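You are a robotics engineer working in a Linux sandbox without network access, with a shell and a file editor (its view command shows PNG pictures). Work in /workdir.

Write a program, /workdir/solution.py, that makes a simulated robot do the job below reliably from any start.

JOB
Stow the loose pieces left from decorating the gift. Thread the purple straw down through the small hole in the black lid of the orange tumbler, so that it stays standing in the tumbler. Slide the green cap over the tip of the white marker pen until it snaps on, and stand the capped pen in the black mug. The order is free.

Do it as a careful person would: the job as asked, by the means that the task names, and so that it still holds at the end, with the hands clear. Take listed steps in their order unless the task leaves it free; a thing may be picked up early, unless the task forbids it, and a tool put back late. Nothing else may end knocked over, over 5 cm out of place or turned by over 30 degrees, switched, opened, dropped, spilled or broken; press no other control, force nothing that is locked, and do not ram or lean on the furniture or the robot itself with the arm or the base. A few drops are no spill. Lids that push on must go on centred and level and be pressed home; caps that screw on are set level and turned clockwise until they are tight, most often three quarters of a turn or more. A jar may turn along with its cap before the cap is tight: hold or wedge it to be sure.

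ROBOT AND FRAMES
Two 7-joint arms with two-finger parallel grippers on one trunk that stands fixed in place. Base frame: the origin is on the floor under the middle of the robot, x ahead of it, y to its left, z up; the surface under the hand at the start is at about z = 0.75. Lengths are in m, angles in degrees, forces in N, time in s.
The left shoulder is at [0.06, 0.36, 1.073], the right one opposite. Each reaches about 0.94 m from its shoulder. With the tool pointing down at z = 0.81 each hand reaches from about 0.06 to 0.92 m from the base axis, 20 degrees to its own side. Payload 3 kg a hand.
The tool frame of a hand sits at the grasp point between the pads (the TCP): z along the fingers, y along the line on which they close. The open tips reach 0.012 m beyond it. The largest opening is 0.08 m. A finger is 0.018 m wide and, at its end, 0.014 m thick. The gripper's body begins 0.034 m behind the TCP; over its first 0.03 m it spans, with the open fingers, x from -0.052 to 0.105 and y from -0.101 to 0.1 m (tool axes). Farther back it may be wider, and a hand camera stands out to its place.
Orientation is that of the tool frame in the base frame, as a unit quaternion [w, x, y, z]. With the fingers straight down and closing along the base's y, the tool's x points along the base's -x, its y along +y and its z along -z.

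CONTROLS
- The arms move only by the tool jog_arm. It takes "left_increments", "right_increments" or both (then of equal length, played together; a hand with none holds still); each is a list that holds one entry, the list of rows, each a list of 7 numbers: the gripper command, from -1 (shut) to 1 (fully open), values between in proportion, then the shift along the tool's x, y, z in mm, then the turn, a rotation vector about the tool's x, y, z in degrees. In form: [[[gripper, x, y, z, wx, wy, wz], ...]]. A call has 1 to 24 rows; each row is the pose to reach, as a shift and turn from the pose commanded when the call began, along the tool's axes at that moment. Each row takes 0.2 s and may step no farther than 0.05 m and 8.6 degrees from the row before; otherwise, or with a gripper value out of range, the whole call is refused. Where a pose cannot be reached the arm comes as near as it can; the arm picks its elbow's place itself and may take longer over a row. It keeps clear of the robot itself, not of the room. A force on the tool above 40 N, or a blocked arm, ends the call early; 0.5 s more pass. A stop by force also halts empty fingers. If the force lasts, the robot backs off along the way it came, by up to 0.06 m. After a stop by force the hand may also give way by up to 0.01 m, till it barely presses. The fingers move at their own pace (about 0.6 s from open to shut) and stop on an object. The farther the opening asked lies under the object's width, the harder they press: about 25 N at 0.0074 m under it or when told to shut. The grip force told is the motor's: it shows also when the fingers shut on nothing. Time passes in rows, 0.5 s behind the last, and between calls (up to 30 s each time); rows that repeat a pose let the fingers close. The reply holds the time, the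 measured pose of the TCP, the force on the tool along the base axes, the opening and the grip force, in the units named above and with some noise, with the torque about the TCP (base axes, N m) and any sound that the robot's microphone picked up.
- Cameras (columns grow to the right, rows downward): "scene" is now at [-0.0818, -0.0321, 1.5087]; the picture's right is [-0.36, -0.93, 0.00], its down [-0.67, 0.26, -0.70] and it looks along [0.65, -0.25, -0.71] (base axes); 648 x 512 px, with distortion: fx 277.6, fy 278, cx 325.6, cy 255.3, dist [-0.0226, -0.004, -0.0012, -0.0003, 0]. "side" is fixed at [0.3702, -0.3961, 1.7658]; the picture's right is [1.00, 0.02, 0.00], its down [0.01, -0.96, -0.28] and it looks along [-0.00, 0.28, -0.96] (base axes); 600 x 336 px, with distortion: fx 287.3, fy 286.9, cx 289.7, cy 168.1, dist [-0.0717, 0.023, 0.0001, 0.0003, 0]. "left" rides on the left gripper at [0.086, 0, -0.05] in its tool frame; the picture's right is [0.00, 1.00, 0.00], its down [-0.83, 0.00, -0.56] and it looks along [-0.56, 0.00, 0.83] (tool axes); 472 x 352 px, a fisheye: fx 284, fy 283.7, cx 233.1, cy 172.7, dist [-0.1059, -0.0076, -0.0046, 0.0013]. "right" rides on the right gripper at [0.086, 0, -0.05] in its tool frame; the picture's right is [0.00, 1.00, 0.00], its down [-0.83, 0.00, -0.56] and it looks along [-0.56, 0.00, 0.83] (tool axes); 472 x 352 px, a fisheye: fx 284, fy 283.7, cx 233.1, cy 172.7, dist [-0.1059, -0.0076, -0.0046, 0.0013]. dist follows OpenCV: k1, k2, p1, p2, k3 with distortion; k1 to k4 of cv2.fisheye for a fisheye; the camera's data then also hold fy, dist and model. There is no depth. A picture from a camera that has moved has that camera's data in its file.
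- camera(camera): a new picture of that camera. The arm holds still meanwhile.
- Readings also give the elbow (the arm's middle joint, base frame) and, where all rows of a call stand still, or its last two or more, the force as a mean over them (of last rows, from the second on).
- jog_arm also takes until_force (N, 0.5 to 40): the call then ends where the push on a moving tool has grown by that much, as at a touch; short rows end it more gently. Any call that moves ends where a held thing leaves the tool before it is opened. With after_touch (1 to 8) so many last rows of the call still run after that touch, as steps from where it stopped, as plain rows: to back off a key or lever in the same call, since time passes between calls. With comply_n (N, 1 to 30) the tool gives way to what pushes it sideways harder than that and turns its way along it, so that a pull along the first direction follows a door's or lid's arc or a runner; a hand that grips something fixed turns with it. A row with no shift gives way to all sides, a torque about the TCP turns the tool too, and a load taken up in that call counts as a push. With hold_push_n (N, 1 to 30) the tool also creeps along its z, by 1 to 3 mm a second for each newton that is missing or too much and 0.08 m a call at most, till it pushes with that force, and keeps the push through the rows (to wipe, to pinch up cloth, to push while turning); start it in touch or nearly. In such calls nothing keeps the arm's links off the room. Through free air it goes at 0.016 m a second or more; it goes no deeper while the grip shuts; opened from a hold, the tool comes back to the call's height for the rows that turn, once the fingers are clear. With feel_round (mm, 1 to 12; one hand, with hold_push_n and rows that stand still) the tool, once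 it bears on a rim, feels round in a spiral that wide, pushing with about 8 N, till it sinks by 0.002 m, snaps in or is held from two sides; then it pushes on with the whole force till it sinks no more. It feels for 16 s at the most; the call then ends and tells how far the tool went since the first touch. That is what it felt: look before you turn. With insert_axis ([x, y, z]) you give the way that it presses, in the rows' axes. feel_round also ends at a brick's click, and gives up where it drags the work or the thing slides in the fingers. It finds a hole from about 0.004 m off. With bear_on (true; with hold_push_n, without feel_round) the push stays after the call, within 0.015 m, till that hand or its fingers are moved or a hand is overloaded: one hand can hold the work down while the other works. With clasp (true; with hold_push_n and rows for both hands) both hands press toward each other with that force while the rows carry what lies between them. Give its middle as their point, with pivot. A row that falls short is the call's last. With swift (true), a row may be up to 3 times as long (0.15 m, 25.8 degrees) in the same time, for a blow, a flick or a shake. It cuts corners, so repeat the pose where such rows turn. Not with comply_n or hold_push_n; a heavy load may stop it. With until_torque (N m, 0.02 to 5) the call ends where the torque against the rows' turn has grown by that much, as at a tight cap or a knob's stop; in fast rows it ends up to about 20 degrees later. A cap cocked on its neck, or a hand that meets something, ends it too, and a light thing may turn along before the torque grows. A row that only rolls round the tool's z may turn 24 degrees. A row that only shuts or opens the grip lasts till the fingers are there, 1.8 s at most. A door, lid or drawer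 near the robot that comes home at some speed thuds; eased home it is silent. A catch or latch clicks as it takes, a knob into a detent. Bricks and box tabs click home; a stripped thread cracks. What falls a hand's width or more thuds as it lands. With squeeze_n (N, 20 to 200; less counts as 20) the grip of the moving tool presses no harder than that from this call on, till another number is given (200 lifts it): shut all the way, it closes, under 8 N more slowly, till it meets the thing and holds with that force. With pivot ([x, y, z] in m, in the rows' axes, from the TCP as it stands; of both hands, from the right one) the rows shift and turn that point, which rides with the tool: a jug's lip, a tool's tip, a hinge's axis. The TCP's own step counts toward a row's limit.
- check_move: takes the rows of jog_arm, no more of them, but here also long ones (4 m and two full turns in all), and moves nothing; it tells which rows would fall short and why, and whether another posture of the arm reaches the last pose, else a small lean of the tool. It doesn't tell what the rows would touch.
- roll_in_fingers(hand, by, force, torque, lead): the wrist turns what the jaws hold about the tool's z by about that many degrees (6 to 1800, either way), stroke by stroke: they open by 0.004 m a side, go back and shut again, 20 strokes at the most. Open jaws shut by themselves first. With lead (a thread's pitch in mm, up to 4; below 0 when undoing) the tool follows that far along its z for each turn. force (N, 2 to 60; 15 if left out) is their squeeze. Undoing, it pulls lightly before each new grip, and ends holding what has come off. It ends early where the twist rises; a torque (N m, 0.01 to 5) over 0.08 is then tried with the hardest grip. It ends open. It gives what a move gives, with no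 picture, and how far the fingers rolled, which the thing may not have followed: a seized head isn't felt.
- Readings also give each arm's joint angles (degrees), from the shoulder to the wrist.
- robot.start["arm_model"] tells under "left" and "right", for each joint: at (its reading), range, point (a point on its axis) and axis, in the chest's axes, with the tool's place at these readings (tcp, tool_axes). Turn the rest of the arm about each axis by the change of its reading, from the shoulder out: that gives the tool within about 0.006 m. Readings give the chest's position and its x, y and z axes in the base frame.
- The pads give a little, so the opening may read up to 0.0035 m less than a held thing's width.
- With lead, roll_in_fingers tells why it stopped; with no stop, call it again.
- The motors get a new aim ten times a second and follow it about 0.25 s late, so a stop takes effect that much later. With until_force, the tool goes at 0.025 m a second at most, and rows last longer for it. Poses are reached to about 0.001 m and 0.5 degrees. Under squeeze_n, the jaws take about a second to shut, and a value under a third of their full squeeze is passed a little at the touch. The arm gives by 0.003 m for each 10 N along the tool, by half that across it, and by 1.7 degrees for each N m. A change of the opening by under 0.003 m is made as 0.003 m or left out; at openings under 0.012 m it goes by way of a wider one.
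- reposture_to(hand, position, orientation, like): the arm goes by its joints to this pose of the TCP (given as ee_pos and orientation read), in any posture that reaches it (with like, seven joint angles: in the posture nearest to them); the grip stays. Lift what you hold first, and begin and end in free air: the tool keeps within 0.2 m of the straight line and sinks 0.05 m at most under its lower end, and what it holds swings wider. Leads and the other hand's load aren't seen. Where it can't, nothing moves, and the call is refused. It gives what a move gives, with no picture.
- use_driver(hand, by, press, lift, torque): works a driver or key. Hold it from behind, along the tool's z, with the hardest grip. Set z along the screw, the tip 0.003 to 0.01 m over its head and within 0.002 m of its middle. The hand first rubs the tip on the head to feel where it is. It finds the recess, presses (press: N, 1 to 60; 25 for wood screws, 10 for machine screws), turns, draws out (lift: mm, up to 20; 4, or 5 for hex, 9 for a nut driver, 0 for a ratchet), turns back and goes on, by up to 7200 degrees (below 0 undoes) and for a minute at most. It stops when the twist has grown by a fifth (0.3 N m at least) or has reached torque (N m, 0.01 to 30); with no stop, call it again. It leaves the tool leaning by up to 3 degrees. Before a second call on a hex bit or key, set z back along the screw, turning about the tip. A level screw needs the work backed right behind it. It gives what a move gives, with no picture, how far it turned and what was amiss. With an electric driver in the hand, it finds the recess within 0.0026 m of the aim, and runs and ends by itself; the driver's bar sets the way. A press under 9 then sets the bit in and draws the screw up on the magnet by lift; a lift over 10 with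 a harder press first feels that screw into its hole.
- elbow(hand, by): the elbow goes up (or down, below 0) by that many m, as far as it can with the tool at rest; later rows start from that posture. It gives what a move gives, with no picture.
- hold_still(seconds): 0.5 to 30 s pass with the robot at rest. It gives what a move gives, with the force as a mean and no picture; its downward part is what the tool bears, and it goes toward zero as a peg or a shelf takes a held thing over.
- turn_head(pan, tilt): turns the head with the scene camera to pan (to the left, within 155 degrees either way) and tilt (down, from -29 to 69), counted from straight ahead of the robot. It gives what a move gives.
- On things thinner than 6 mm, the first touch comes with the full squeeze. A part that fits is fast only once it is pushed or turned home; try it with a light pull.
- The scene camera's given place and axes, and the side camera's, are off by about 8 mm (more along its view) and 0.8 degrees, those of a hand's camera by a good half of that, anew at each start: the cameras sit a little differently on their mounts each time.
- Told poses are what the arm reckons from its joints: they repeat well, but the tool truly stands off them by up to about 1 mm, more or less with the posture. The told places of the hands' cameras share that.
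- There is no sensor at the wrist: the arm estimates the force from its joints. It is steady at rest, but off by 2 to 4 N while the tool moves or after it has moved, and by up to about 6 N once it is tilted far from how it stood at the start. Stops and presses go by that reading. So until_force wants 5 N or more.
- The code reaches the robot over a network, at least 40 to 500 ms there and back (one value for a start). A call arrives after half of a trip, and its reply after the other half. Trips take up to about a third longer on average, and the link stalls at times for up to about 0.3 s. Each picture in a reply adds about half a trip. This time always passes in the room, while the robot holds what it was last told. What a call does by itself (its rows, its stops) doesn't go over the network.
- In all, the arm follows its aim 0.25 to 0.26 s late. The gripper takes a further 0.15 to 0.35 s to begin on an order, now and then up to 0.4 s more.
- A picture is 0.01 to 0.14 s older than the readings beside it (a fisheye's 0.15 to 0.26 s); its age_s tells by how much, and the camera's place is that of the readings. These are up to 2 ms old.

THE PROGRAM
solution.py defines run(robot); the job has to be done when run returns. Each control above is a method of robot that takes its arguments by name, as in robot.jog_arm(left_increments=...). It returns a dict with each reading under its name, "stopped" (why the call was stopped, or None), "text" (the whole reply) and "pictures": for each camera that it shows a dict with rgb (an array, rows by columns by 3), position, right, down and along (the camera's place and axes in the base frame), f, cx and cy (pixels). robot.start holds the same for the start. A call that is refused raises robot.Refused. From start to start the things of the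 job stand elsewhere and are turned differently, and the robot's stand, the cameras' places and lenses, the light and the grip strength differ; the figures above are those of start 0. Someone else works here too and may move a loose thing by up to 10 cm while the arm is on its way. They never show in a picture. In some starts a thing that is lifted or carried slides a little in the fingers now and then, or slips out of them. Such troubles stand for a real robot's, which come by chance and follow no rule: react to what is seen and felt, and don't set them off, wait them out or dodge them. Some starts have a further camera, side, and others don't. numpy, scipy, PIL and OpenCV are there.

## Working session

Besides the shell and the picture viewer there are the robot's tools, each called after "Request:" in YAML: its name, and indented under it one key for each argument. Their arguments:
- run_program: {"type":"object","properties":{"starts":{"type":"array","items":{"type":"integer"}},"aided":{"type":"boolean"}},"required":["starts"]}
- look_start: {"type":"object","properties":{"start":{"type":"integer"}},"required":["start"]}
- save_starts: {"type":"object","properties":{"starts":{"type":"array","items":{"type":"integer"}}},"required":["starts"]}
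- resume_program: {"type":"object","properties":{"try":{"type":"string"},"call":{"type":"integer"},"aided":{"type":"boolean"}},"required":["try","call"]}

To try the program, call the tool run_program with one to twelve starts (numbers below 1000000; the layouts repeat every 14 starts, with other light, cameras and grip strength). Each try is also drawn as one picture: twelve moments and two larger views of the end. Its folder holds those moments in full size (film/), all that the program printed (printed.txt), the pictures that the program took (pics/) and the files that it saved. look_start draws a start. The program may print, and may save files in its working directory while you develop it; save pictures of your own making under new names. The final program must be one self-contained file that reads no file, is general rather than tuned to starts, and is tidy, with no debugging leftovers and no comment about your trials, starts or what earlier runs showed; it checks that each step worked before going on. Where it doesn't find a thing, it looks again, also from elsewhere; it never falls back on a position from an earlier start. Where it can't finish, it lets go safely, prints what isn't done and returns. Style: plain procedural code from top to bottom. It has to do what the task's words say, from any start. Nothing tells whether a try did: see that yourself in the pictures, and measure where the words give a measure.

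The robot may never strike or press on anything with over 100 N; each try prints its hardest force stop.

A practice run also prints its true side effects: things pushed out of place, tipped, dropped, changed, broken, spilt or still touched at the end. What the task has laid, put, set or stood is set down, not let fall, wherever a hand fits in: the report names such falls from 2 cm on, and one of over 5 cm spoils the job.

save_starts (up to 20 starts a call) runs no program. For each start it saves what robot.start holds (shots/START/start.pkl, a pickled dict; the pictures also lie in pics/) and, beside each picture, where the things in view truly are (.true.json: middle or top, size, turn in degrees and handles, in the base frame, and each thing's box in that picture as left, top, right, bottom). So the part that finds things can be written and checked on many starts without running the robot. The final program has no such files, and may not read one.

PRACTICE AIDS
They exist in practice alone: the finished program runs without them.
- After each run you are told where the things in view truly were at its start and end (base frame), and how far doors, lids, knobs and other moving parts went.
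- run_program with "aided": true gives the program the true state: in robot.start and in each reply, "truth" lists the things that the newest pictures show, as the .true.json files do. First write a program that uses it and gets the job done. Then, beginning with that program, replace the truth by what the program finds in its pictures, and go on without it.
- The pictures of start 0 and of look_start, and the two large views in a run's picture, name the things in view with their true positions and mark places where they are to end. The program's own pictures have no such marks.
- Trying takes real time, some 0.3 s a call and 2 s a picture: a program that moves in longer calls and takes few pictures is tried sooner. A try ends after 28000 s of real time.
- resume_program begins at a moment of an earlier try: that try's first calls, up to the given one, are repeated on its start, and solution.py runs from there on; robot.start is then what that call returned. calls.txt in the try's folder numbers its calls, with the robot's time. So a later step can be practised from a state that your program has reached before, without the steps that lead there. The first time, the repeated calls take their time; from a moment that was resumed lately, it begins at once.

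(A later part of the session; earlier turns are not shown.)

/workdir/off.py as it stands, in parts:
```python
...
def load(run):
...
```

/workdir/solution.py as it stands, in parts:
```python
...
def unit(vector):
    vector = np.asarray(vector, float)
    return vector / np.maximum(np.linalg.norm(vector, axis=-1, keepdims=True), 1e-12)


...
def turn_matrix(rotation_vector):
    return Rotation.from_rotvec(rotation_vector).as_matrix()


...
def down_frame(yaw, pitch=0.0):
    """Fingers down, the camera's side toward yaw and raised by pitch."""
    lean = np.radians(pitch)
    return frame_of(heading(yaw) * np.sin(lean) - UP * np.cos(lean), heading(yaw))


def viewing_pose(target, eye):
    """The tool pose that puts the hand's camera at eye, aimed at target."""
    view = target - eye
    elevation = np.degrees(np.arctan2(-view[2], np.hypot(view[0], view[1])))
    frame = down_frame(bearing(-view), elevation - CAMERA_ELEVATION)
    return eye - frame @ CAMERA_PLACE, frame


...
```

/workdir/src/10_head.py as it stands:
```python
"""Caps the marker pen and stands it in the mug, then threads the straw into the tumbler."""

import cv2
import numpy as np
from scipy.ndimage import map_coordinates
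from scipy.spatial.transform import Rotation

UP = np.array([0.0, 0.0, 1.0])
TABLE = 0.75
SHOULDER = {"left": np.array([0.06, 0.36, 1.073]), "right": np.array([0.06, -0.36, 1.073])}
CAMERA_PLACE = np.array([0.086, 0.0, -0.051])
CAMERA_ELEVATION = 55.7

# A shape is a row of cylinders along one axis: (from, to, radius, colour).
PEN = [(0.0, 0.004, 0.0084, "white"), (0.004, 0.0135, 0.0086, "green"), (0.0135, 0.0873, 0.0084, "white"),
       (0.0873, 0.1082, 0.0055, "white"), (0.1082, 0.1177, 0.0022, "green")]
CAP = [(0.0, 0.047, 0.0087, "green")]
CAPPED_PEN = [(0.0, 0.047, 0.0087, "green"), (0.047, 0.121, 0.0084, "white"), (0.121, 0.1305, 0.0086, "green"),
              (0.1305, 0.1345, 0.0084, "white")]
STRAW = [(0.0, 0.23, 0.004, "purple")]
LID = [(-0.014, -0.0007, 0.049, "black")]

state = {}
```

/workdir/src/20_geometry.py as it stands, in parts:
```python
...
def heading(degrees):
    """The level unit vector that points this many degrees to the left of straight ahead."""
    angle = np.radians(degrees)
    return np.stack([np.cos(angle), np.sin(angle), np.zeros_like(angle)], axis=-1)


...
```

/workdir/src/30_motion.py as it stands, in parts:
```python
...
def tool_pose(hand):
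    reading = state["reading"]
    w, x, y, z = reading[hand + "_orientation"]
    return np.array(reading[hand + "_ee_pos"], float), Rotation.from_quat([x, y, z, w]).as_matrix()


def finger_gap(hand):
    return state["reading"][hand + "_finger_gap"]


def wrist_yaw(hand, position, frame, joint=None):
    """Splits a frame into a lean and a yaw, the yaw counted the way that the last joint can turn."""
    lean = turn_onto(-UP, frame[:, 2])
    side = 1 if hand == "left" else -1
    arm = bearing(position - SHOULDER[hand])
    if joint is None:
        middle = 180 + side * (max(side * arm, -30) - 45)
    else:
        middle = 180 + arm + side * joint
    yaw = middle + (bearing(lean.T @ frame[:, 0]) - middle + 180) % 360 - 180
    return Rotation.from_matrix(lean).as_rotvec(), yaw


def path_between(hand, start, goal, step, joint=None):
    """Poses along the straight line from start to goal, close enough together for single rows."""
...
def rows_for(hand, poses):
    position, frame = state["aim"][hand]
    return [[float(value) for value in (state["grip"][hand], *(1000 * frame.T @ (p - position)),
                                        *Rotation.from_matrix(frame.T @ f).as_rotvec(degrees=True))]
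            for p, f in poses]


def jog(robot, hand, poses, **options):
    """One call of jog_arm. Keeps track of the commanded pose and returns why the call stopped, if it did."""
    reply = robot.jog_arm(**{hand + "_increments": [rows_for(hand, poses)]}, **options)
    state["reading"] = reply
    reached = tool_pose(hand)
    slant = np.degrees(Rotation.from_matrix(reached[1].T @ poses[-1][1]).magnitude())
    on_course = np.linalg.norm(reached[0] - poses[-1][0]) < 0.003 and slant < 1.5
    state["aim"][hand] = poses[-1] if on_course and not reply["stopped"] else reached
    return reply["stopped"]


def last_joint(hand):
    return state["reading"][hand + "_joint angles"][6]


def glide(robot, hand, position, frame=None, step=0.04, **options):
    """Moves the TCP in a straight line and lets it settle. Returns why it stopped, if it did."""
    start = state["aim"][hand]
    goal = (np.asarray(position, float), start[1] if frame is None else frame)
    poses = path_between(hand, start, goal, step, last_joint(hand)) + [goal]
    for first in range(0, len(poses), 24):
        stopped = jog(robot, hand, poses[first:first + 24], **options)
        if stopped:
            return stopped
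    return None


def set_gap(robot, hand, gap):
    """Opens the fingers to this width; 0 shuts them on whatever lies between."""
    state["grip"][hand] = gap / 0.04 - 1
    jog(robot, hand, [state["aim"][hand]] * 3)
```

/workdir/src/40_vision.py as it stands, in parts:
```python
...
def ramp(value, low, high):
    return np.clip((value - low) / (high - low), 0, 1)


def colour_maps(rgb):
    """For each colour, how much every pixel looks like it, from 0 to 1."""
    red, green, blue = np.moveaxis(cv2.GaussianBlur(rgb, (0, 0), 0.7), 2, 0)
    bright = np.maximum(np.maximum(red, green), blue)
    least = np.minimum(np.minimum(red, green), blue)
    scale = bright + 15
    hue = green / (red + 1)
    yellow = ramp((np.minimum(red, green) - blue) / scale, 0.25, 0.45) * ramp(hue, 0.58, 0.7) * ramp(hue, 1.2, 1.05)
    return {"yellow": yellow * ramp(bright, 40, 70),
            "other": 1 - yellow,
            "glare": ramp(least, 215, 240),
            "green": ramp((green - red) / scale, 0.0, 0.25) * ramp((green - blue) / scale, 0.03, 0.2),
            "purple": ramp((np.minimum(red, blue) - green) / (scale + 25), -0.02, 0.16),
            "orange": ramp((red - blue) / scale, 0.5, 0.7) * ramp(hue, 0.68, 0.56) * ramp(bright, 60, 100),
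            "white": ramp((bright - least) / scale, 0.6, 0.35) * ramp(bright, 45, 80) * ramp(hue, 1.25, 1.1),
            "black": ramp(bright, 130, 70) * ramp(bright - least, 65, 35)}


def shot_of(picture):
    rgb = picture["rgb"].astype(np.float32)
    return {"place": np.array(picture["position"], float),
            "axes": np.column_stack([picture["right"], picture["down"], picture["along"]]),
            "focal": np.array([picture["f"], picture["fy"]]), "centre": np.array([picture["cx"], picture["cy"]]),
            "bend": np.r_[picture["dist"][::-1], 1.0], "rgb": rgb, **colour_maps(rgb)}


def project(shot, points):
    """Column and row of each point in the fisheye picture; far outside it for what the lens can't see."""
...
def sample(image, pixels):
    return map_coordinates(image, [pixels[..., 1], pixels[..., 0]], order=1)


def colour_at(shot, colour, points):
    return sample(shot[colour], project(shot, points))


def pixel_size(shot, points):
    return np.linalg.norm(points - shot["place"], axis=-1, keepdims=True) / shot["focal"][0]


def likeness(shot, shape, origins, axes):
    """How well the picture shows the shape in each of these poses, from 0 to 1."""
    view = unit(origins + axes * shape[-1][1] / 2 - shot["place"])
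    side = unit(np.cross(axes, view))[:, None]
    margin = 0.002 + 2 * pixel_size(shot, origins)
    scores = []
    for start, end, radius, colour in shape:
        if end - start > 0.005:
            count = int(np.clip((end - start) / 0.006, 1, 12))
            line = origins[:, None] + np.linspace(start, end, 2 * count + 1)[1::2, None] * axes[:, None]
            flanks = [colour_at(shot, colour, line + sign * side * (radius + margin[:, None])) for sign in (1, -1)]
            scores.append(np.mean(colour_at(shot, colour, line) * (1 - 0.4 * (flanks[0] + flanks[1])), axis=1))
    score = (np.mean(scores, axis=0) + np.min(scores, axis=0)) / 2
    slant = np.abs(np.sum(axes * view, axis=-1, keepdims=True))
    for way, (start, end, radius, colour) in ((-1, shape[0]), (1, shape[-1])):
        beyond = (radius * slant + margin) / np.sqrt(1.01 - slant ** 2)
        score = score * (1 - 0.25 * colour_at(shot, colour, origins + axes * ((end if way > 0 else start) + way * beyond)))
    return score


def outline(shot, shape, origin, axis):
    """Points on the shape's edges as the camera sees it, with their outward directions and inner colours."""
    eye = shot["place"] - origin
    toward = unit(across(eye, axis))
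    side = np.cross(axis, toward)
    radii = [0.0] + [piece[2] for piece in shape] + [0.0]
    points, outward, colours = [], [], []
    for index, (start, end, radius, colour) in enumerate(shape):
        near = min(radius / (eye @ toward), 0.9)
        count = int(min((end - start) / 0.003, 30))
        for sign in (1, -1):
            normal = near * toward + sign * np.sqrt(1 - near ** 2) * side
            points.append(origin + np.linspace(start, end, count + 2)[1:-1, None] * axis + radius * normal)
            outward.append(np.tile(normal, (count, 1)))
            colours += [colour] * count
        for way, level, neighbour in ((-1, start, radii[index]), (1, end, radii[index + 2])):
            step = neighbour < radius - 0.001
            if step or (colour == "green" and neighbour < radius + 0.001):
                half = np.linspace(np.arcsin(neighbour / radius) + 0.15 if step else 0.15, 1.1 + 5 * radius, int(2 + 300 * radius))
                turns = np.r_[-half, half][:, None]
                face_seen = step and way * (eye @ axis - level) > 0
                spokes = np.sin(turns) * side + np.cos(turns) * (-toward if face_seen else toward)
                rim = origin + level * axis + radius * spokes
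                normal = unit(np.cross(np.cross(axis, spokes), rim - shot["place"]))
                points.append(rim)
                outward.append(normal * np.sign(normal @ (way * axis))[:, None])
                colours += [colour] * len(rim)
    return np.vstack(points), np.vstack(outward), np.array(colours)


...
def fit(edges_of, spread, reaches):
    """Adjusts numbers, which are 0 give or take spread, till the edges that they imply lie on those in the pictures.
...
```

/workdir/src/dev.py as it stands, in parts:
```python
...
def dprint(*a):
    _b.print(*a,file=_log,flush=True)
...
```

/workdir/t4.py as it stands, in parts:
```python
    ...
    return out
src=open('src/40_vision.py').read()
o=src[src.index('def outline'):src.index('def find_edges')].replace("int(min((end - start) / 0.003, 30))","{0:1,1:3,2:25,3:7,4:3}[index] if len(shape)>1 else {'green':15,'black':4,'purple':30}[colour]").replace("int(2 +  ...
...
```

```bash
cd /workdir && cat > src/50_search.py <<'E'


# --------------------------------------------------- finding things on the table

def table_grid(shot, height, colour):
    """The points of a level grid at this height that show the colour and have bare table near them."""
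    x, y = np.meshgrid(np.arange(0.15, 0.85, 0.003), np.arange(-0.8, 0.8, 0.003))
    grid = np.stack([x, y, np.full_like(x, height)], axis=-1)
    pixels = project(shot, grid)
    bare = sample(np.maximum(shot["yellow"], shot["glare"]), pixels)
    window = 15 if height < TABLE + 0.06 else 51
    return grid[(sample(shot[colour], pixels) > 0.4) & (cv2.blur(bare, (window, window)) > 0.15)]


def spot_rod(shot, shape, standing=False):
    """The best match for a shape that lies on the table, or stands on its far end: score, origin and axis."""
    start, end, _, colour = next(piece for piece in shape if piece[3] != "white")
    middle = (start + end) / 2
    seeds = table_grid(shot, TABLE + (shape[-1][1] - middle if standing else shape[0][2]), colour)
    best = {"score": 0.0}
    for axis in [-UP] if standing else heading(np.arange(0.0, 360, 3)):
        if len(seeds):
            scores = likeness(shot, shape, seeds - middle * axis, np.tile(axis, (len(seeds), 1)))
            if scores.max() > best["score"]:
                best = {"score": scores.max(), "shape": shape, "origin": seeds[scores.argmax()] - middle * axis,
                        "axis": axis}
    return best


def ring(shot, colour, centres, radius, drop=0.0):
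    """The colour at 24 places round each centre."""
    return colour_at(shot, colour, centres[:, None] + radius * heading(np.arange(0.0, 360, 15)) - drop * UP)


def best_centre(centres, scores):
    if not len(centres):
        return {"score": 0.0}
    good = (scores >= 0.97 * scores.max()) & (np.linalg.norm(centres - centres[scores.argmax()], axis=1) < 0.015)
    return {"score": scores.max(), "origin": centres[good].mean(axis=0), "axis": UP}


def spot_mug(shot):
    """The mug's mouth: a white disc with a black wall or handle beside it."""
    centres = table_grid(shot, MUG_RIM, "white")
    inside = np.minimum(ring(shot, "white", centres, 0.02).mean(axis=1), ring(shot, "white", centres, 0.033).mean(axis=1))
    outside = (ring(shot, "white", centres, 0.044) * (1 - ring(shot, "black", centres, 0.044))).mean(axis=1)
    black = np.minimum(ring(shot, "black", centres, 0.05, 0.02), ring(shot, "black", centres, 0.062, 0.025))
    return best_centre(centres, inside * (1 - outside) ** 2 * black.max(axis=1, initial=0))


def spot_lid(shot):
    """The tumbler's lid: a black disc with orange below it."""
    centres = table_grid(shot, LID_TOP, "black")
    inside = np.minimum(ring(shot, "black", centres, 0.025).mean(axis=1), ring(shot, "black", centres, 0.044).mean(axis=1))
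    outside = np.minimum(ring(shot, "black", centres, 0.055), ring(shot, "black", centres, 0.055, 0.014)).mean(axis=1)
    orange = ring(shot, "orange", centres, 0.04, 0.09).mean(axis=1)
    return best_centre(centres, inside * (1 - outside) ** 2 * (0.5 + 0.5 * ramp(orange, 0, 0.25)))
E
sed -i 's/^TABLE = 0.75/TABLE = 0.75\nMUG_RIM = TABLE + 0.095\nLID_TOP = TABLE + 0.177/' src/10_head.py
cat > t7.py <<'E'
exec(open('off.py').read())
import json,sys
items=[]
for s in range(20):
    st=pickle.load(open(f'shots/{s}/start.pkl','rb')); T={}
    for f in glob.glob(f'shots/{s}/**/*.true.json',recursive=True):
        J=json.load(open(f)); J=J if isinstance(J,list) else J.get('things',J)
        for t in J:
            if 'centre' in t: T[t['name']]=t
    for h in('left','right'): items.append((f's{s}{h[0]}',st['pictures'][h],T))
    if len(sys.argv)>1: print(s,st['left_ee_pos'],st['right_ee_pos'],[(n,t['centre'],t.get('size'),t.get('yaw')) for n,t in T.items() if 'basket' in n and 'size' in t][:1])
for s in(3,4,5,7):
    D=load(f'007_start{s}')
    for t in('cal0left','cal0right','hovermug','hovercap','precap','hoverpen','hoverstraw','premug','overmug'):
        if t in D: items.append((f'{s}{t}',D[t]['pic'],D[t]['truth']))
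if len(sys.argv)>1: sys.exit()
for name,pic,T in items:
    sh=shot_of(pic); t0=time.time(); line=f'{name:12s}'
    for n,f,mid in(('marker pen',lambda:spot_rod(sh,PEN),.059),('marker cap',lambda:spot_rod(sh,CAP,True),0),('marker cap',lambda:spot_rod(sh,CAP),.0235),('straw',lambda:spot_rod(sh,STRAW),.115),('mug',lambda:spot_mug(sh),0),('tumbler lid',lambda:spot_lid(sh),0)):
        r=f()
        if n not in T: line+=' |   ?     '; continue
        c=np.array(T[n]['centre']); px=project(sh,c); vis=(20<px[0]<452 and 10<px[1]<300)
        e=np.linalg.norm((r['origin']+r['axis']*mid-c)[:2])*1000 if r['score'] else 0
        line+=f" | {'v' if vis else ' '}{r['score']:.2f} {e:3.0f}" if (vis or r['score']>.15) else ' |         '
    print(line,f'{time.time()-t0:.1f}')
E
python3 t7.py x; python3 t7.py
```

```text
0 [0.5975, 0.2199, 1.0059] [0.4881, -0.302, 1.0471] []
1 [0.5926, 0.2984, 1.0423] [0.4934, -0.2359, 1.0145] []
2 [0.589, 0.2787, 1.0597] [0.5265, -0.1295, 0.9741] []
3 [0.5421, 0.1836, 1.0505] [0.6161, -0.2006, 1.0733] []
4 [0.4972, 0.3531, 1.0681] [0.5538, -0.1669, 1.063] []
5 [0.614, 0.2844, 0.9964] [0.6768, -0.1784, 1.0695] []
6 [0.5005, 0.2912, 1.0023] [0.526, -0.1121, 1.0308] []
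7 [0.5844, 0.2243, 1.002] [0.5612, -0.2004, 0.9882] []
8 [0.5442, 0.2374, 1.0267] [0.5942, -0.2424, 1.0159] []
9 [0.5863, 0.2815, 1.0479] [0.6405, -0.2408, 1.0753] []
10 [0.6068, 0.1887, 0.9869] [0.5059, -0.2338, 1.0015] []
11 [0.6307, 0.2298, 1.0118] [0.5121, -0.2291, 1.069] []
12 [0.5241, 0.083, 0.9742] [0.5063, -0.3771, 0.9713] []
13 [0.4987, 0.2621, 1.0276] [0.5961, -0.3015, 1.0336] []
14 [0.6167, 0.1098, 1.0625] [0.588, -0.3068, 1.0434] []
15 [0.5899, 0.2344, 1.0236] [0.5666, -0.1977, 0.9885] []
16 [0.5581, 0.2835, 0.983] [0.5667, -0.2246, 1.0332] []
17 [0.4612, 0.2273, 1.0673] [0.555, -0.2444, 0.9834] []
18 [0.5619, 0.3002, 1.0382] [0.5357, -0.0969, 0.9881] []
19 [0.5307, 0.3292, 1.071] [0.5476, -0.2402, 1.0112] []
s0l          |          |          |          |          | v0.84  14 |  0.36 342 0.3
s0r          |  0.60 489 |  0.60 557 |  0.85 489 | v0.88  23 |  0.39 675 | v0.63   5 1.0
s1l          |          |  0.27 448 |  0.48 458 |          | v0.46  18 |  0.37 355 0.3
s1r          |  0.59 502 |  0.59 562 |  0.82 498 |  0.20 540 |  0.74  21 |  0.56  12 1.0
s2l          |  0.34 493 |  0.51 483 |  0.70 540 |  0.24 460 | v0.72  22 |  0.42 363 0.7
s2r          |  0.53 482 |  0.66 458 |  0.79 549 |          |  0.43 275 |  0.42   5 0.6
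s3l          |  0.38 546 |  0.61 463 |  0.75 553 |  0.22 381 | v0.69  16 |  0.47 294 0.7
s3r          |  0.41 495 |  0.52 476 |  0.66 488 |  0.49  65 |  0.38 723 |  0.21 250 0.5
s4l          |  0.27 728 |  0.68 474 |  0.73 540 |  0.27 428 | v0.84  16 |  0.40 346 0.7
s4r          |  0.34 490 |  0.44 470 |  0.62 474 |  0.20  92 |  0.31 768 |  0.20 241 0.5
s5l          |          |          |          |          | v0.75  16 |  0.37 376 0.2
s5r          |  0.41 675 |  0.67 478 |  0.55 490 |  0.17 492 |  0.41 731 |  0.20 321 0.5
s6l          |  0.21 763 |  0.77 470 |  0.85 498 |          | v0.69  15 |  0.36 319 0.4
s6r          |  0.56 473 |  0.64 459 |  0.60 496 |  0.33  57 |  0.28 459 |  0.26 310 0.5
s7l          |          |   ?      |   ?      |          |  0.31  47 |  0.35 340 0.4
s7r          |  0.56 515 |   ?      |   ?      |          |  0.34 466 |  0.20 298 0.5
s8l          |  0.40 578 |  0.56 498 |  0.71 544 |          | v0.77  14 |  0.37 308 1.0
s8r          |  0.61 488 |  0.63 459 |  0.78 529 |          |  0.39 704 |  0.21 203 0.7
s9l          |  0.31 558 |  0.63 468 |  0.72 521 |  0.19 491 | v0.37 489 |  0.42 355 0.6
s9r          |  0.42 481 |  0.64 452 |  0.53 450 |          |  0.40 457 |  0.26 364 0.5
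s10l         |  0.35 478 |  0.65 477 |  0.82 541 |          | v0.92  15 |  0.32 300 0.7
s10r         |  0.58 538 |  0.49 542 |  0.82 497 | v1.00   6 |  0.52 273 |  0.68   8 0.7
s11l         |          |  0.41 449 |  0.57 479 |          | v0.35  17 |  0.36 343 0.4
s11r         |  0.61 513 |  0.53 555 |  0.70 489 | v0.75  20 | v1.00  11 | v0.75   9 0.6
s12l         |  0.55 583 |  1.00   7 |  0.97 576 |          | v0.52 238 |  0.38 262 0.8
s12r         |  0.63 503 |  0.55 544 |  0.96 474 | v0.96   2 |  0.50 362 |  0.21 155 0.9
s13l         |  0.25 609 |  0.58 480 |  0.68 555 |  0.16 406 | v0.87  15 |  0.35 327 0.6
s13r         |  0.46 666 |  0.64 507 |  0.52 445 |  0.25  89 |  0.40 589 |  0.23 371 0.6
s14l         |  0.43 520 |  0.67 464 |  0.75 510 |  0.19 444 | v0.83  23 |  0.41 328 0.6
s14r         |  0.53 499 |  0.45 471 |  0.65 481 |  0.33  60 |  0.35 694 |  0.20 470 0.5
s15l         |  0.22 721 |  0.66 465 |  0.75 529 |          | v0.70  21 |  0.38 360 0.5
s15r         |  0.59 494 |  0.57 497 |  0.75 458 |          |  0.40 560 |  0.27 287 0.5
s16l         |  0.29 750 |  0.47 450 |  0.75 495 |          | v0.91  14 |  0.39 276 0.5
s16r         |  0.57 496 |  0.61 550 |  0.81 538 |          |  0.39 653 |  0.21 468 0.5
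s17l         | v0.90   8 | v1.00   8 | v0.81 554 |          | v0.99  21 |  0.40 325 0.7
s17r         |  0.54 495 |  0.65 557 |  0.82 489 | v0.75  50 |  0.40 703 |  0.20 170 0.6
s18l         |          |  0.75 452 |  0.82 484 |          | v0.74  13 |  0.40 396 0.4
s18r         |  0.60 480 |  0.87 459 |  0.89 470 |  0.42  39 |  0.35 334 |  0.25 226 0.6
s19l         |  0.25  18 |  1.00   6 |  0.71   8 |          | v0.85  24 |  0.40 360 0.5
s19r         |  0.56 500 |  0.65 551 |  0.74 542 |          |  0.41 705 |  0.21 379 0.6
3cal0left    | v0.61   6 | v1.00   6 | v1.00  11 |          |  0.40 329 |  0.18 435 0.4
3cal0right   |          |          |          |  0.88   7 |  0.48 939 |  0.16 372 0.3
3hovermug    |  0.41 491 | v1.00   5 | v0.84 548 |          | v0.90  14 |  0.37 314 0.8
3hovercap    | v0.96   3 | v1.00   9 | v0.67  11 |          | v0.97  11 |  0.16 441 0.6
3precap      | v1.00   3 | v1.00   9 | v1.00   9 |          |  0.38 100 |          0.9
3hoverpen    | v0.82   3 |  0.92 321 |  0.75 755 |          |  0.71  19 |  0.24  58 0.8
3hoverstraw  |  0.41 505 |  0.47 550 |  0.78 552 | v1.00   3 |  0.41 374 |          0.8
3premug      | v0.37 524 | v0.67 499 | v0.83 556 |          | v0.43 243 |  0.38 334 1.5
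3overmug     | v0.36  99 | v0.46 175 | v0.68 443 |          | v0.65  12 |  0.35 365 0.9
4cal0left    | v0.92   7 | v1.00   1 | v1.00  14 |          |  0.41 319 |  0.18 388 0.7
4cal0right   |  0.23 439 |  0.25 489 |  0.30 490 | v0.58   7 |  0.48 491 |  0.20 316 0.7
4hovermug    | v1.00   4 | v1.00   3 | v0.81 566 |  0.36 423 | v0.69  20 |  0.36 316 1.5
4hovercap    | v0.95   4 | v1.00   4 | v0.75 551 |          | v0.92  17 |  0.20 188 1.5
4precap      | v0.99   4 | v1.00   1 | v0.95  20 |          |  0.33 109 |          1.3
4hoverpen    | v0.85   4 |  0.91 278 |  0.51 654 |          |  0.84  19 |  0.19 190 0.8
4hoverstraw  |  0.50 502 |  0.51 522 |  0.57 520 | v0.88   8 |  0.42 383 |          1.0
4premug      | v0.94   3 | v1.00  91 | v0.82 566 |  0.24 452 | v0.78  13 |  0.43 326 2.0
4overmug     |  0.24 588 | v0.79 439 | v0.78 510 |  0.27 426 | v0.80  20 |  0.54 358 0.7
5cal0left    | v0.62   6 | v1.00   5 | v1.00  19 |          |  0.46 308 |  0.16 438 0.4
5cal0right   |          |          |          | v0.93   7 |  0.50 508 |  0.17 353 0.3
5hovermug    | v0.90   3 | v1.00   5 | v0.81 562 |          | v0.88  18 |  0.35 304 1.3
5hovercap    | v0.94   6 | v1.00   6 | v0.75 534 |  0.25 103 | v0.96  22 |  0.19 440 1.4
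5precap      | v1.00   2 | v1.00   6 | v0.99  21 |          |  0.29  95 |          1.0
5hoverpen    | v0.96   6 |  0.95 326 |  0.57 725 |  0.29  71 | v0.82  18 |  0.17 280 0.7
5hoverstraw  |          |          |          | v0.85   7 |  0.46 378 | v0.57  11 0.5
5premug      | v0.48 638 | v0.63 503 | v0.82 568 |          | v0.55  21 |  0.42 314 1.6
5overmug     | v0.37 106 | v0.72 443 | v0.79 522 |          | v0.74  18 |  0.44 344 1.1
7cal0left    | v0.99   5 | v1.00   5 | v1.00  15 |          |  0.48 338 |  0.16 359 0.7
7cal0right   |          |          |          | v0.97   9 |  0.38 903 |  0.17 284 0.5
7hovermug    | v0.99   5 | v1.00   8 | v0.67 546 |          | v0.70  21 |  0.38 312 0.8
7hovercap    | v0.97   3 | v1.00   5 | v0.57  18 |          | v0.97  18 |  0.24 436 0.7
7precap      | v1.00   3 | v1.00   2 | v1.00  17 |          |  0.36  92 |          0.7
7hoverpen    | v1.00   4 |  0.97 319 |  0.43 320 |          | v0.96  11 |  0.35  70 0.4
7hoverstraw  |  0.21 837 |  0.33 510 |  0.67 480 | v0.95   9 |  0.40 416 |  0.18 282 0.6
7premug      |  0.56 594 | v1.00 115 | v0.86 572 |          | v0.81  19 |  0.33 301 1.4
7overmug     |  0.33 583 | v0.55 443 | v0.70 498 |          | v0.92  23 |  0.55 340 0.8
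```

```bash
cd /workdir && python3 - <<'E'
import pickle,numpy as np
for s in(3,7):
    C=pickle.load(open(f'runs/007_start{s}/calls.pkl','rb'))
    print('start',s)
    for n,kw,r in C:
        if n=='jog_arm' and 'right_increments' in kw and len(kw['right_increments'][0])>4: print(r['clock'],r['right_ee_pos'],np.round(r['right_joint angles']).astype(int),r['right_elbow'])
print(C[0][2]['arm_model']['right'])
import json,glob
for s in(0,3,5,12):
    for f in glob.glob(f'shots/{s}/**/*scene.true.json',recursive=True):
        print(s,[(t['name'],t.get('centre'),t.get('size'),t.get('top_z'),t.get('yaw')) for t in json.load(open(f)) if 'basket' in t['name'] or 'jar' in t['name'] or 'bowl' in t['name'] or 'dish' in t['name']])
E
```

```text
start 3
10.3 [0.3395, -0.3995, 0.9695] [  0 -17  -6 151  -4  79  -3] [0.0461, -0.368, 1.399]
44.9 [0.4056, 0.1792, 0.9778] [35 32 21 89  9 76 51] [0.2341, -0.2031, 1.3]
51.5 [0.3986, 0.1585, 0.9704] [117  43 -71 107  46  65 119] [0.0232, -0.1149, 1.286]
57.4 [0.3989, 0.1583, 0.7623] [104  59 -51 105  62  49 111] [0.0478, -0.055, 1.19]
63.7 [0.4304, 0.1503, 0.95] [102  26 -54 122  96  42  68] [0.088, -0.1699, 1.3369]
87.0 [0.3406, -0.3997, 0.9711] [ 60 -38 -65 149 -27  88  22] [0.0399, -0.542, 1.3431]
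105.1 [0.4635, -0.378, 0.9841] [ 77 -27 -76 136 -24  75  19] [0.1101, -0.5021, 1.3629]
109.9 [0.4139, -0.3145, 0.9713] [ 49 -35 -43 161 -40  49  83] [0.0162, -0.4971, 1.3659]
115.8 [0.4146, -0.3146, 0.7634] [ 30  19 -16 162  10  -4  50] [0.2261, -0.29, 1.345]
122.8 [0.4504, -0.3288, 1.0495] [ 43 -32 -37 148 -22  61 112] [0.011, -0.474, 1.3751]
126.2 [0.4492, -0.1987, 1.1594] [ 73 -64 -66 153  36  42  79] [0.0541, -0.6411, 1.2401]
128.0 [0.4486, -0.0585, 1.1463] [102 -64 -68 150  47  17  71] [0.1899, -0.6099, 1.239]
137.6 [0.4488, -0.0582, 1.1163] [104 -66 -72 151  47  15  67] [0.2022, -0.6121, 1.2251]
143.7 [0.449, -0.0586, 0.9963] [110 -75 -90 152  44  11  52] [0.244, -0.6168, 1.1561]
146.5 [0.4491, -0.0586, 0.9578] [112 -77 -96 151  42  10  47] [0.2539, -0.616, 1.134]
155.2 [0.3403, -0.4006, 0.9702] [ 59 -37 -64 149 -27  87  21] [0.04, -0.538, 1.3457]
start 7
9.0 [0.3399, -0.3992, 0.9697] [  1 -17  -7 151  -5  79  -3] [0.047, -0.3699, 1.3991]
37.2 [0.3554, 0.1794, 0.9776] [36 27 23 97 12 72 53] [0.212, -0.2111, 1.321]
42.8 [0.3486, 0.1583, 0.9707] [128  47 -79 112  51  67 119] [-0.025, -0.1209, 1.2779]
47.6 [0.3495, 0.1584, 0.7625] [115  61 -56 110  69  52 111] [-0.0027, -0.0598, 1.1851]
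52.6 [0.3797, 0.1508, 0.9501] [120  28 -67 129 103  42  69] [0.0378, -0.1711, 1.3381]
69.6 [0.3351, -0.4006, 0.9729] [ 128   26 -134  152   11   80  -19] [0.0539, -0.255, 1.382]
91.6 [0.417, -0.3259, 0.9693] [ 139   29 -133  154   27   57 -182] [0.021, -0.2451, 1.3761]
96.1 [0.4155, -0.3274, 0.763] [ 134  -24 -141  154  -46   20 -129] [0.229, -0.4601, 1.334]
105.0 [0.4392, -0.3276, 0.9934] [ 112   60 -112  149   55   77  -28] [0.0342, -0.0928, 1.2593]
108.1 [0.4498, -0.3285, 1.0495] [ 104   74 -117  143   59   93   46] [0.06, -0.0571, 1.1959]
111.3 [0.3996, -0.1991, 1.1601] [ 118   46 -136  155   94  125   53] [0.024, -0.168, 1.3352]
112.9 [0.3997, -0.0574, 1.1461] [ 134   53 -124  156  119  110   63] [-0.0469, -0.152, 1.3011]
120.4 [0.4002, -0.0577, 1.1312] [ 133   52 -122  157  119  110   61] [-0.041, -0.152, 1.304]
121.5 [0.4003, -0.0578, 1.1311] [ 133   52 -122  157  119  110   61] [-0.0399, -0.152, 1.304]
128.7 [0.3393, -0.3992, 0.9705] [ 103   48 -110  149   29   89  -39] [0.089, -0.1339, 1.307]
{'at': [12.76, 2.18, 4.94, 129.0, -0.26, 48.73, 17.97], 'range': [[-164.0, 164.0], [-99.0, 99.0], [-164.0, 164.0], [6.0, 174.0], [-164.0, 164.0], [-33.0, 179.0], [-209.0, 119.0]], 'point': [[0.06, -0.36, 0.0], [0.06, -0.36, 0.0], [0.0717, -0.3573, 0.3158], [0.1503, -0.3323, 0.3126], [0.4772, -0.2273, 0.122], [0.4772, -0.2273, 0.122], [0.5611, -0.2003, 0.0151]], 'axis': [[0.0, 0.0, 1.0], [-0.2208, 0.9753, 0.0], [0.0371, 0.0084, 0.9993], [-0.3039, 0.9527, 0.0033], [0.7165, 0.2308, -0.6583], [-0.3068, 0.9518, -0.0001], [0.0016, 0.0004, -1.0]], 'slides': [False, False, False, False, False, False, False], 'tcp': [0.5613, -0.2002, -0.0849], 'tool_axes': [[-1.0, 0.0019, -0.0016], [0.0019, 1.0, 0.0004], [0.0016, 0.0004, -1.0]]}Traceback (most recent call last):
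  File "<stdin>", line 11, in <module>
TypeError: string indices must be integers, not 'str'
```

```bash
cd /workdir && python3 - <<'E'
import json,glob
for s in(0,3,5,12):
    for f in glob.glob(f'shots/{s}/**/*scene.true.json',recursive=True):
        J=json.load(open(f)); J=J['things'] if isinstance(J,dict) else J
        print(s,[(t['name'],t.get('centre',t.get('top')),t.get('size'),t.get('top_z',t.get('foot_top_z')),t.get('yaw')) for t in J if any(k in t['name'] for k in('basket','jar','bowl','dish','mug','halloween t'))])
E
```

```text
0 [('mug', [0.583, 0.191, 0.757], [0.051, 0.051], None, -89.0), ('mug', [0.583, 0.173, 0.797], [0.116, 0.078, 0.095], [0.75, 0.845], -89.0), ('halloween tumbler', [0.45, -0.1, 0.836], [0.092, 0.09, 0.172], [0.75, 0.922], -90.0)]
3 [('mug', [0.567, 0.256, 0.757], [0.051, 0.051], None, -179.0), ('mug', [0.549, 0.255, 0.797], [0.116, 0.078, 0.095], [0.75, 0.845], -179.0), ('halloween tumbler', [0.45, -0.05, 0.836], [0.092, 0.09, 0.172], [0.75, 0.922], -90.0)]
5 [('mug', [0.535, 0.243, 0.757], [0.051, 0.051], None, 70.0), ('mug', [0.541, 0.26, 0.797], [0.116, 0.078, 0.095], [0.75, 0.845], 70.0)]
12 [('mug', [0.568, 0.169, 0.757], [0.051, 0.051], None, -76.0), ('mug', [0.572, 0.152, 0.797], [0.116, 0.078, 0.095], [0.75, 0.845], -76.0), ('halloween tumbler', [0.45, -0.1, 0.836], [0.092, 0.09, 0.172], [0.75, 0.922], -90.0), ('candy jar lid', [0.8, -0.55, 0.862], [0.076, 0.076, 0.015], [0.855, 0.87], -90.0)]
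```

```bash
cd /workdir && cat > src/10_head.py <<'E'
"""Caps the marker pen and stands it in the mug, then threads the straw into the tumbler."""

import cv2
import numpy as np
from scipy.ndimage import map_coordinates
from scipy.spatial.transform import Rotation

UP = np.array([0.0, 0.0, 1.0])
TABLE = 0.75
TRAVEL_HEIGHT = TABLE + 0.24
MUG_RIM = TABLE + 0.095
MUG_FLOOR = TABLE + 0.007
LID_TOP = TABLE + 0.177
TUMBLER_FLOOR = TABLE + 0.004

HANDS = ("left", "right")
SIDE = {"left": 1, "right": -1}
OTHER = {"left": "right", "right": "left"}
SHOULDER = {hand: np.array([0.06, 0.36 * SIDE[hand], 1.073]) for hand in HANDS}
CAMERA_PLACE = np.array([0.086, 0.0, -0.051])
CAMERA_ELEVATION = 55.7

# A shape is a row of cylinders along one axis: (from, to, radius, colour).
CAP_LENGTH, PEN_SHOULDER, PEN_NECK, PEN_TIP, CAPPED_LENGTH, STRAW_LENGTH = 0.047, 0.0873, 0.1082, 0.1177, 0.1345, 0.23
SHAPES = {
    "pen": [(0.0, 0.004, 0.0084, "white"), (0.004, 0.0135, 0.0086, "green"), (0.0135, PEN_SHOULDER, 0.0084, "white"),
            (PEN_SHOULDER, PEN_NECK, 0.0055, "white"), (PEN_NECK, PEN_TIP, 0.0022, "green")],
    "cap": [(0.0, CAP_LENGTH, 0.0087, "green")],
    "capped pen": [(0.0, CAP_LENGTH, 0.0087, "green"), (CAP_LENGTH, 0.121, 0.0084, "white"),
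                   (0.121, 0.1305, 0.0086, "green"), (0.1305, CAPPED_LENGTH, 0.0084, "white")],
    "straw": [(0.0, STRAW_LENGTH, 0.004, "purple")],
    "lid": [(-0.014, -0.0007, 0.049, "black")],
    "mug": [(TABLE - MUG_RIM, 0.0, 0.039, "other")],
}

state = {}
E
python3 - <<'E'
s=open('src/30_motion.py').read()
s=s.replace('''    side = 1 if hand == "left" else -1
''','''    side = SIDE[hand]
''')
a=s.index('def jog(')
s=s[:a]+'''def jog(robot, hand, poses, **options):
    """One call of jog_arm. Keeps track of the commanded pose and returns why the call stopped, if it did."""
    reply = robot.jog_arm(**{hand + "_increments": [rows_for(hand, poses)]}, **options)
    state["reading"] = reply
    state["heard"] += str(reply.get("heard", ""))
    stopped = reply["stopped"] or ("out of reach" if "out of reach" in reply["text"] else None)
    reached = tool_pose(hand)
    slant = np.degrees(Rotation.from_matrix(reached[1].T @ poses[-1][1]).magnitude())
    on_course = np.linalg.norm(reached[0] - poses[-1][0]) < 0.003 and slant < 1.5
    state["aim"][hand] = poses[-1] if on_course and not stopped else reached
    return stopped


def glide(robot, hand, position, frame=None, step=0.04, **options):
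    """Moves the TCP in a straight line and lets it settle. Returns why it stopped, if it did."""
    goal = (np.asarray(position, float), state["aim"][hand][1] if frame is None else frame)
    for _ in range(8):
        last_joint = state["reading"][hand + "_joint angles"][6]
        poses = path_between(hand, state["aim"][hand], goal, step, last_joint) + [goal]
        stopped = jog(robot, hand, poses[:24], **options)
        if stopped or len(poses) <= 24:
            return stopped
    return "no way found"


def expect(condition, trouble):
    if not condition:
        raise RuntimeError(trouble)


def move(robot, hand, position, frame=None, step=0.04, **options):
    """A glide that has to get through."""
    stopped = glide(robot, hand, position, frame, step, **options)
    expect(not stopped, f"the {hand} hand was stopped ({stopped})")


def rise(robot, hand, height=TRAVEL_HEIGHT):
    position = state["aim"][hand][0]
    if position[2] < height - 0.03:
        move(robot, hand, [position[0], position[1], height], step=0.025)


def back_off(robot, hand, distance):
    """Draws the hand back along its fingers."""
    position, frame = state["aim"][hand]
    move(robot, hand, position - distance * frame[:, 2], step=0.012)


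def in_reach(robot, hand, position, frame):
    reply = robot.check_move(**{hand + "_increments": [rows_for(hand, [(position, frame)])]})
    return "fall short" not in reply["text"]


def set_gap(robot, hand, gap):
    """Opens the fingers to this width; 0 shuts them on whatever lies between."""
    state["grip"][hand] = gap / 0.04 - 1
    jog(robot, hand, [state["aim"][hand]] * 3)


def holding(hand):
    return state["grip"][hand] == -1 and finger_gap(hand) > 0.002


def park(robot, hand, clear_of=0.0):
    """Takes the hand to its own side, well away from the work at this y."""
    y = SIDE[hand] * max(0.42, SIDE[hand] * clear_of + 0.3)
    place = np.array([0.41, y, TRAVEL_HEIGHT + (0.04 if holding(hand) and abs(y) > 0.5 else 0)])
    if np.linalg.norm(state["aim"][hand][0] - place) > 0.03:
        rise(robot, hand)
        move(robot, hand, place, down_frame(180))
'''
open('src/30_motion.py','w').write(s)

s=open('src/40_vision.py').read()
s=s.replace('''    return {"yellow": yellow * ramp(bright, 40, 70),
            "other": 1 - yellow,
            "glare": ramp(least, 215, 240),
''','''    return {"bare": np.maximum(yellow * ramp(bright, 40, 70), ramp(least, 215, 240)),
            "other": 1 - yellow,
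''')
a=s.index('def likeness'); b=s.index('def outline')
s=s[:a]+'''def likeness(shot, shape, origins, axes, on_table=False):
    """How well the picture shows the shape in each of these poses, from 0 to 1."""
    view = unit(origins + axes * (shape[0][0] + shape[-1][1]) / 2 - shot["place"])
    side = unit(np.cross(axes, view))[:, None]
    margin = 0.002 + 2 * pixel_size(shot, origins)
    scores = []
    for start, end, radius, colour in shape:
        if end - start > 0.005:
            count = int(np.clip((end - start) / 0.006, 1, 12))
            line = origins[:, None] + np.linspace(start, end, 2 * count + 1)[1::2, None] * axes[:, None]
            flanks = line + np.array([1, -1])[:, None, None, None] * side * (radius + margin[:, None])
            apart = colour_at(shot, "bare", flanks) if on_table else 1 - colour_at(shot, colour, flanks)
            scores.append(np.mean(colour_at(shot, colour, line) * (0.2 + 0.4 * apart.sum(axis=0)), axis=1))
    score = (np.mean(scores, axis=0) + np.min(scores, axis=0)) / 2
    slant = np.abs(np.sum(axes * view, axis=-1, keepdims=True))
    for way, level, (_, _, radius, colour) in ((-1, shape[0][0], shape[0]), (1, shape[-1][1], shape[-1])):
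        beyond = level + way * (radius * slant + margin) / np.sqrt(1.01 - slant ** 2)
        score = score * (1 - 0.25 * colour_at(shot, colour, origins + axes * beyond))
    return score


'''+s[b:]
s+='''

def remounted(shot, numbers):
    """The shot with its camera shifted and turned along its own axes."""
    return {**shot, "place": shot["place"] + shot["axes"] @ numbers[:3], "axes": shot["axes"] @ turn_matrix(numbers[3:])}


def refine(shots, things, reaches=(16, 8, 4, 3)):
    """Fits things to the edges in the shots. Each thing tells its play: a pivot, axes and how far it may be off.

    The things come back in their new poses, with the share of their outline that each shot bears out."""
    def posed(numbers):
        for thing, own in zip(things, numbers.reshape(-1, 6)):
            pivot, frame, _ = thing["play"]
            turn = turn_matrix(frame @ own[3:])
            yield {**thing, "origin": pivot + frame @ own[:3] + turn @ (thing["origin"] - pivot), "axis": turn @ thing["axis"]}

    def edges_of(numbers):
        cameras = [remounted(shot, own) for shot, own in zip(shots, numbers.reshape(-1, 6)[len(things):])]
        return [(shot, *outline(shot, SHAPES[thing["name"]], thing["origin"], thing["axis"]))
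                for thing in posed(numbers) for shot in cameras]

    slack = [0.001] * 3 + [0.004] * 3 if len(shots) > 1 else [1e-5] * 6
    numbers, shares = fit(edges_of, np.concatenate([thing["play"][2] for thing in things] + [slack] * len(shots)), reaches)
    return [{**thing, "shares": own} for thing, own in zip(posed(numbers), np.reshape(shares, (len(things), -1)))]


def point_on(thing, distance):
    return thing["origin"] + distance * thing["axis"]


def middle_of(thing):
    shape = SHAPES[thing["name"]]
    return point_on(thing, (shape[0][0] + shape[-1][1]) / 2)


def on_table(thing):
    """The thing with the play of one that can only slide and turn on the table."""
    return {**thing, "play": (middle_of(thing), np.eye(3), [0.008, 0.008, 0.0005, 0.001, 0.001, 0.08])}


def look(robot, hand):
    shot = remounted(shot_of(robot.camera(camera=hand)["pictures"][hand]), state["mount"][hand])
    state["shots"] = state["shots"][-11:] + [shot]
    return shot


def finger_outline(hand):
    """Points on the front, outer and slanting edges of both fingers, as outline gives them."""
    position, frame = tool_pose(hand)
    points, outward = [], []
    for start, end in (((0.001, 0.009), (0.014, 0.0094)), ((0.0149, 0.0075), (0.015, -0.005)),
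                       ((0.0177, -0.0085), (0.0262, -0.0215))):
        y, z = np.linspace(start, end, 10).T
        for side in (1, -1):
            points.append(np.column_stack([np.full(10, 0.009), side * (finger_gap(hand) / 2 + y), z]))
            outward.append(np.tile(unit([0, side * (start[1] - end[1]), end[0] - start[0]]), (10, 1)))
    return position + np.vstack(points) @ frame.T, np.vstack(outward) @ frame.T, np.full(60, "other")


def calibrate(robot, hand):
    """Finds how the hand's camera sits on its mount from where it sees the fingers against the cloth."""
    best = (0.0, np.zeros(6))
    for x, y in ((0.34, 0.42), (0.38, 0.32), (0.35, 0.52)):
        move(robot, hand, [x, SIDE[hand] * y, TRAVEL_HEIGHT], down_frame(180, 33))
        shot, edges = look(robot, hand), finger_outline(hand)
        numbers, (share,) = fit(lambda own: [(remounted(shot, own), *edges)], [0.005] * 3 + [0.007] * 3, (30, 15, 6, 3, 3))
        best = max(best, (share, numbers), key=lambda entry: entry[0])
        if share > 0.75:
            break
    state["mount"][hand] = best[1]
'''
open('src/40_vision.py','w').write(s)
E
cat > src/50_search.py <<'E'


# --------------------------------------------- finding things on the table

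def level_grid(height):
    x, y = np.meshgrid(np.arange(0.15, 0.85, 0.003), np.arange(-0.8, 0.8, 0.003))
    return np.stack([x, y, np.full_like(x, height)], axis=-1)


def seeds_for(shot, height, colour, window):
    """Level grid points in patches of the colour that are small beside the window and have bare cloth near."""
    grid = level_grid(height)
    pixels = project(shot, grid)
    own, bare = sample(shot[colour], pixels), sample(shot["bare"], pixels)
    size = (int(window / 0.003),) * 2
    return grid[(own > 0.4) & (cv2.blur(own, size) < 0.45) & (cv2.blur(bare, size) > 0.15)]


def rod_guesses(shot, name):
    """Scores, origins and axes for a rod that lies on the table, and for a cap also as it stands on its mouth."""
    shape = SHAPES[name]
    start, end, radius, colour = next(piece for piece in shape if piece[3] != "white")
    middle = (start + end) / 2
    seeds = seeds_for(shot, TABLE + radius, colour, 0.06)
    origins = [seeds - middle * axis for axis in heading(np.arange(0.0, 360, 3))]
    axes = [np.tile(axis, (len(seeds), 1)) for axis in heading(np.arange(0.0, 360, 3))]
    if name == "cap":
        origins.append(seeds_for(shot, TABLE + middle, colour, 0.06) + middle * UP)
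        axes.append(np.tile(-UP, (len(origins[-1]), 1)))
    scores = [likeness(shot, shape, *poses, on_table=True) for poses in zip(origins, axes)]
    return np.concatenate(scores), np.vstack(origins), np.vstack(axes)


def ring(shot, colour, centres, radius, drop=0.0):
    """The colour at 24 places round each centre."""
    return colour_at(shot, colour, centres[:, None] + radius * heading(np.arange(0.0, 360, 15)) - drop * UP)


def mug_guesses(shot):
    """The mug's mouth is a white disc with a black wall or handle beside it."""
    centres = seeds_for(shot, MUG_RIM, "white", 0.2)
    inside = np.minimum(ring(shot, "white", centres, 0.02).mean(axis=1), ring(shot, "white", centres, 0.033).mean(axis=1))
    outside = (ring(shot, "white", centres, 0.044) * (1 - ring(shot, "black", centres, 0.044))).mean(axis=1)
    black = np.minimum(ring(shot, "black", centres, 0.05, 0.02), ring(shot, "black", centres, 0.062, 0.025))
    return inside * (1 - outside) ** 2 * black.max(axis=1), centres, np.tile(UP, (len(centres), 1))


def lid_guesses(shot):
    """The tumbler's lid is a black disc with orange below it."""
    centres = seeds_for(shot, LID_TOP, "black", 0.2)
    inside = np.minimum(ring(shot, "black", centres, 0.025).mean(axis=1), ring(shot, "black", centres, 0.044).mean(axis=1))
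    outside = np.minimum(ring(shot, "black", centres, 0.055), ring(shot, "black", centres, 0.055, 0.014)).mean(axis=1)
    orange = ramp(ring(shot, "orange", centres, 0.03, 0.1).mean(axis=1), 0, 0.25)
    return inside * (1 - outside) * (0.6 + 0.4 * orange), centres, np.tile(UP, (len(centres), 1))


def spot(shot, name):
    """The best match for the named thing in a shot, rated from 0 to 1 by its colours and its outline."""
    scores, origins, axes = mug_guesses(shot) if name == "mug" else lid_guesses(shot) if name == "lid" else rod_guesses(shot, name)
    middles = middle_of({"name": name, "origin": origins, "axis": axes})
    best = {"name": name, "rating": 0.0}
    for _ in range(4):
        if scores.max(initial=0) <= max(best["rating"], 0.25):
            break
        index = scores.argmax()
        thing, = refine([shot], [on_table({"name": name, "origin": origins[index], "axis": axes[index]})], (8, 4, 3))
        best = max(best, {**thing, "rating": scores[index] * thing["shares"][0]}, key=lambda match: match["rating"])
        scores = scores * ((np.linalg.norm(middles - middles[index], axis=1) > 0.03) | (axes[:, 2] != axes[index, 2]))
    return best


def hover(robot, hand, target, height=0.33):
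    """Looks down on a place with one hand's camera, after the other hand has made room."""
    park(robot, OTHER[hand], target[1])
    rise(robot, hand)
    eye = np.array([np.clip(target[0] - 0.05, 0.3, 0.43), target[1], TABLE + height])
    move(robot, hand, *viewing_pose(np.array([max(target[0], eye[0] + 0.03), target[1], TABLE]), eye))
    return look(robot, hand)


def survey(robot):
    """A first look from high up, for where each thing roughly is and where the table begins."""
    shots = []
    for hand in HANDS:
        move(robot, hand, *viewing_pose(np.array([0.4, 0.2 * SIDE[hand], TABLE]), np.array([0.32, 0.2 * SIDE[hand], TABLE + 0.47])))
        shots.append(look(robot, hand))
    for name in ("cap", "pen", "mug", "straw", "lid"):
        match = max((spot(shot, name) for shot in shots), key=lambda found: found["rating"])
        if match["rating"] > 0.2:
            state["seen"][name] = middle_of(match)
    grid = level_grid(TABLE)
    state["edge"] = np.percentile(grid[sum(colour_at(shot, "bare", grid) for shot in shots) > 0.9][:, 0], 1)


def find(robot, hand, name):
    """Looks where the thing was last seen, then all over the table, till a view from close above shows it."""
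    height = 0.45 if name == "lid" else 0.33
    last = state["seen"].get(name, np.array([0.42, 0.25 * SIDE[hand], TABLE]))
    sweep = [(x, y) for x in (0.36, 0.6) for y in (-0.55, -0.3, -0.05, 0.2, 0.45)]
    places = [last[:2], last[:2] + [0.08, 0.1]] + sorted(sweep, key=lambda place: np.linalg.norm(place - last[:2]))
    for place in places:
        for _ in range(2):
            looker = hand if SIDE[hand] * place[1] > -0.33 else OTHER[hand]
            match = spot(hover(robot, looker, place, height), name)
            if match["rating"] < 0.25:
                break
            if match["rating"] > 0.45 and np.linalg.norm(middle_of(match)[:2] - place) < 0.12:
                state["seen"][name] = middle_of(match)
                return match
            place = middle_of(match)[:2]
    raise LookupError(f"the {name} is nowhere to be seen")
E
cat > src/s_survey.py <<'E'


def run(robot):
    state.update(reading=robot.start, grip={hand: 1.0 for hand in HANDS}, heard="", shots=[], seen={},
                 mount={hand: np.zeros(6) for hand in HANDS})
    state["aim"] = {hand: tool_pose(hand) for hand in HANDS}
    for hand in HANDS:
        calibrate(robot, hand)
    survey(robot)
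    for hand, name in (("left","lid"),("left","mug"),("left","cap"),("left","pen"),("right","straw")):
        dprint(name, state["seen"].get(name))
        if name in state["seen"]: hover(robot, hand, state["seen"][name], 0.45 if name=="lid" else 0.33)
E
cat src/[1-5]*.py src/s_survey.py src/dev.py > solution.py && python3 -c "import solution"
```

```text
(no output)
```

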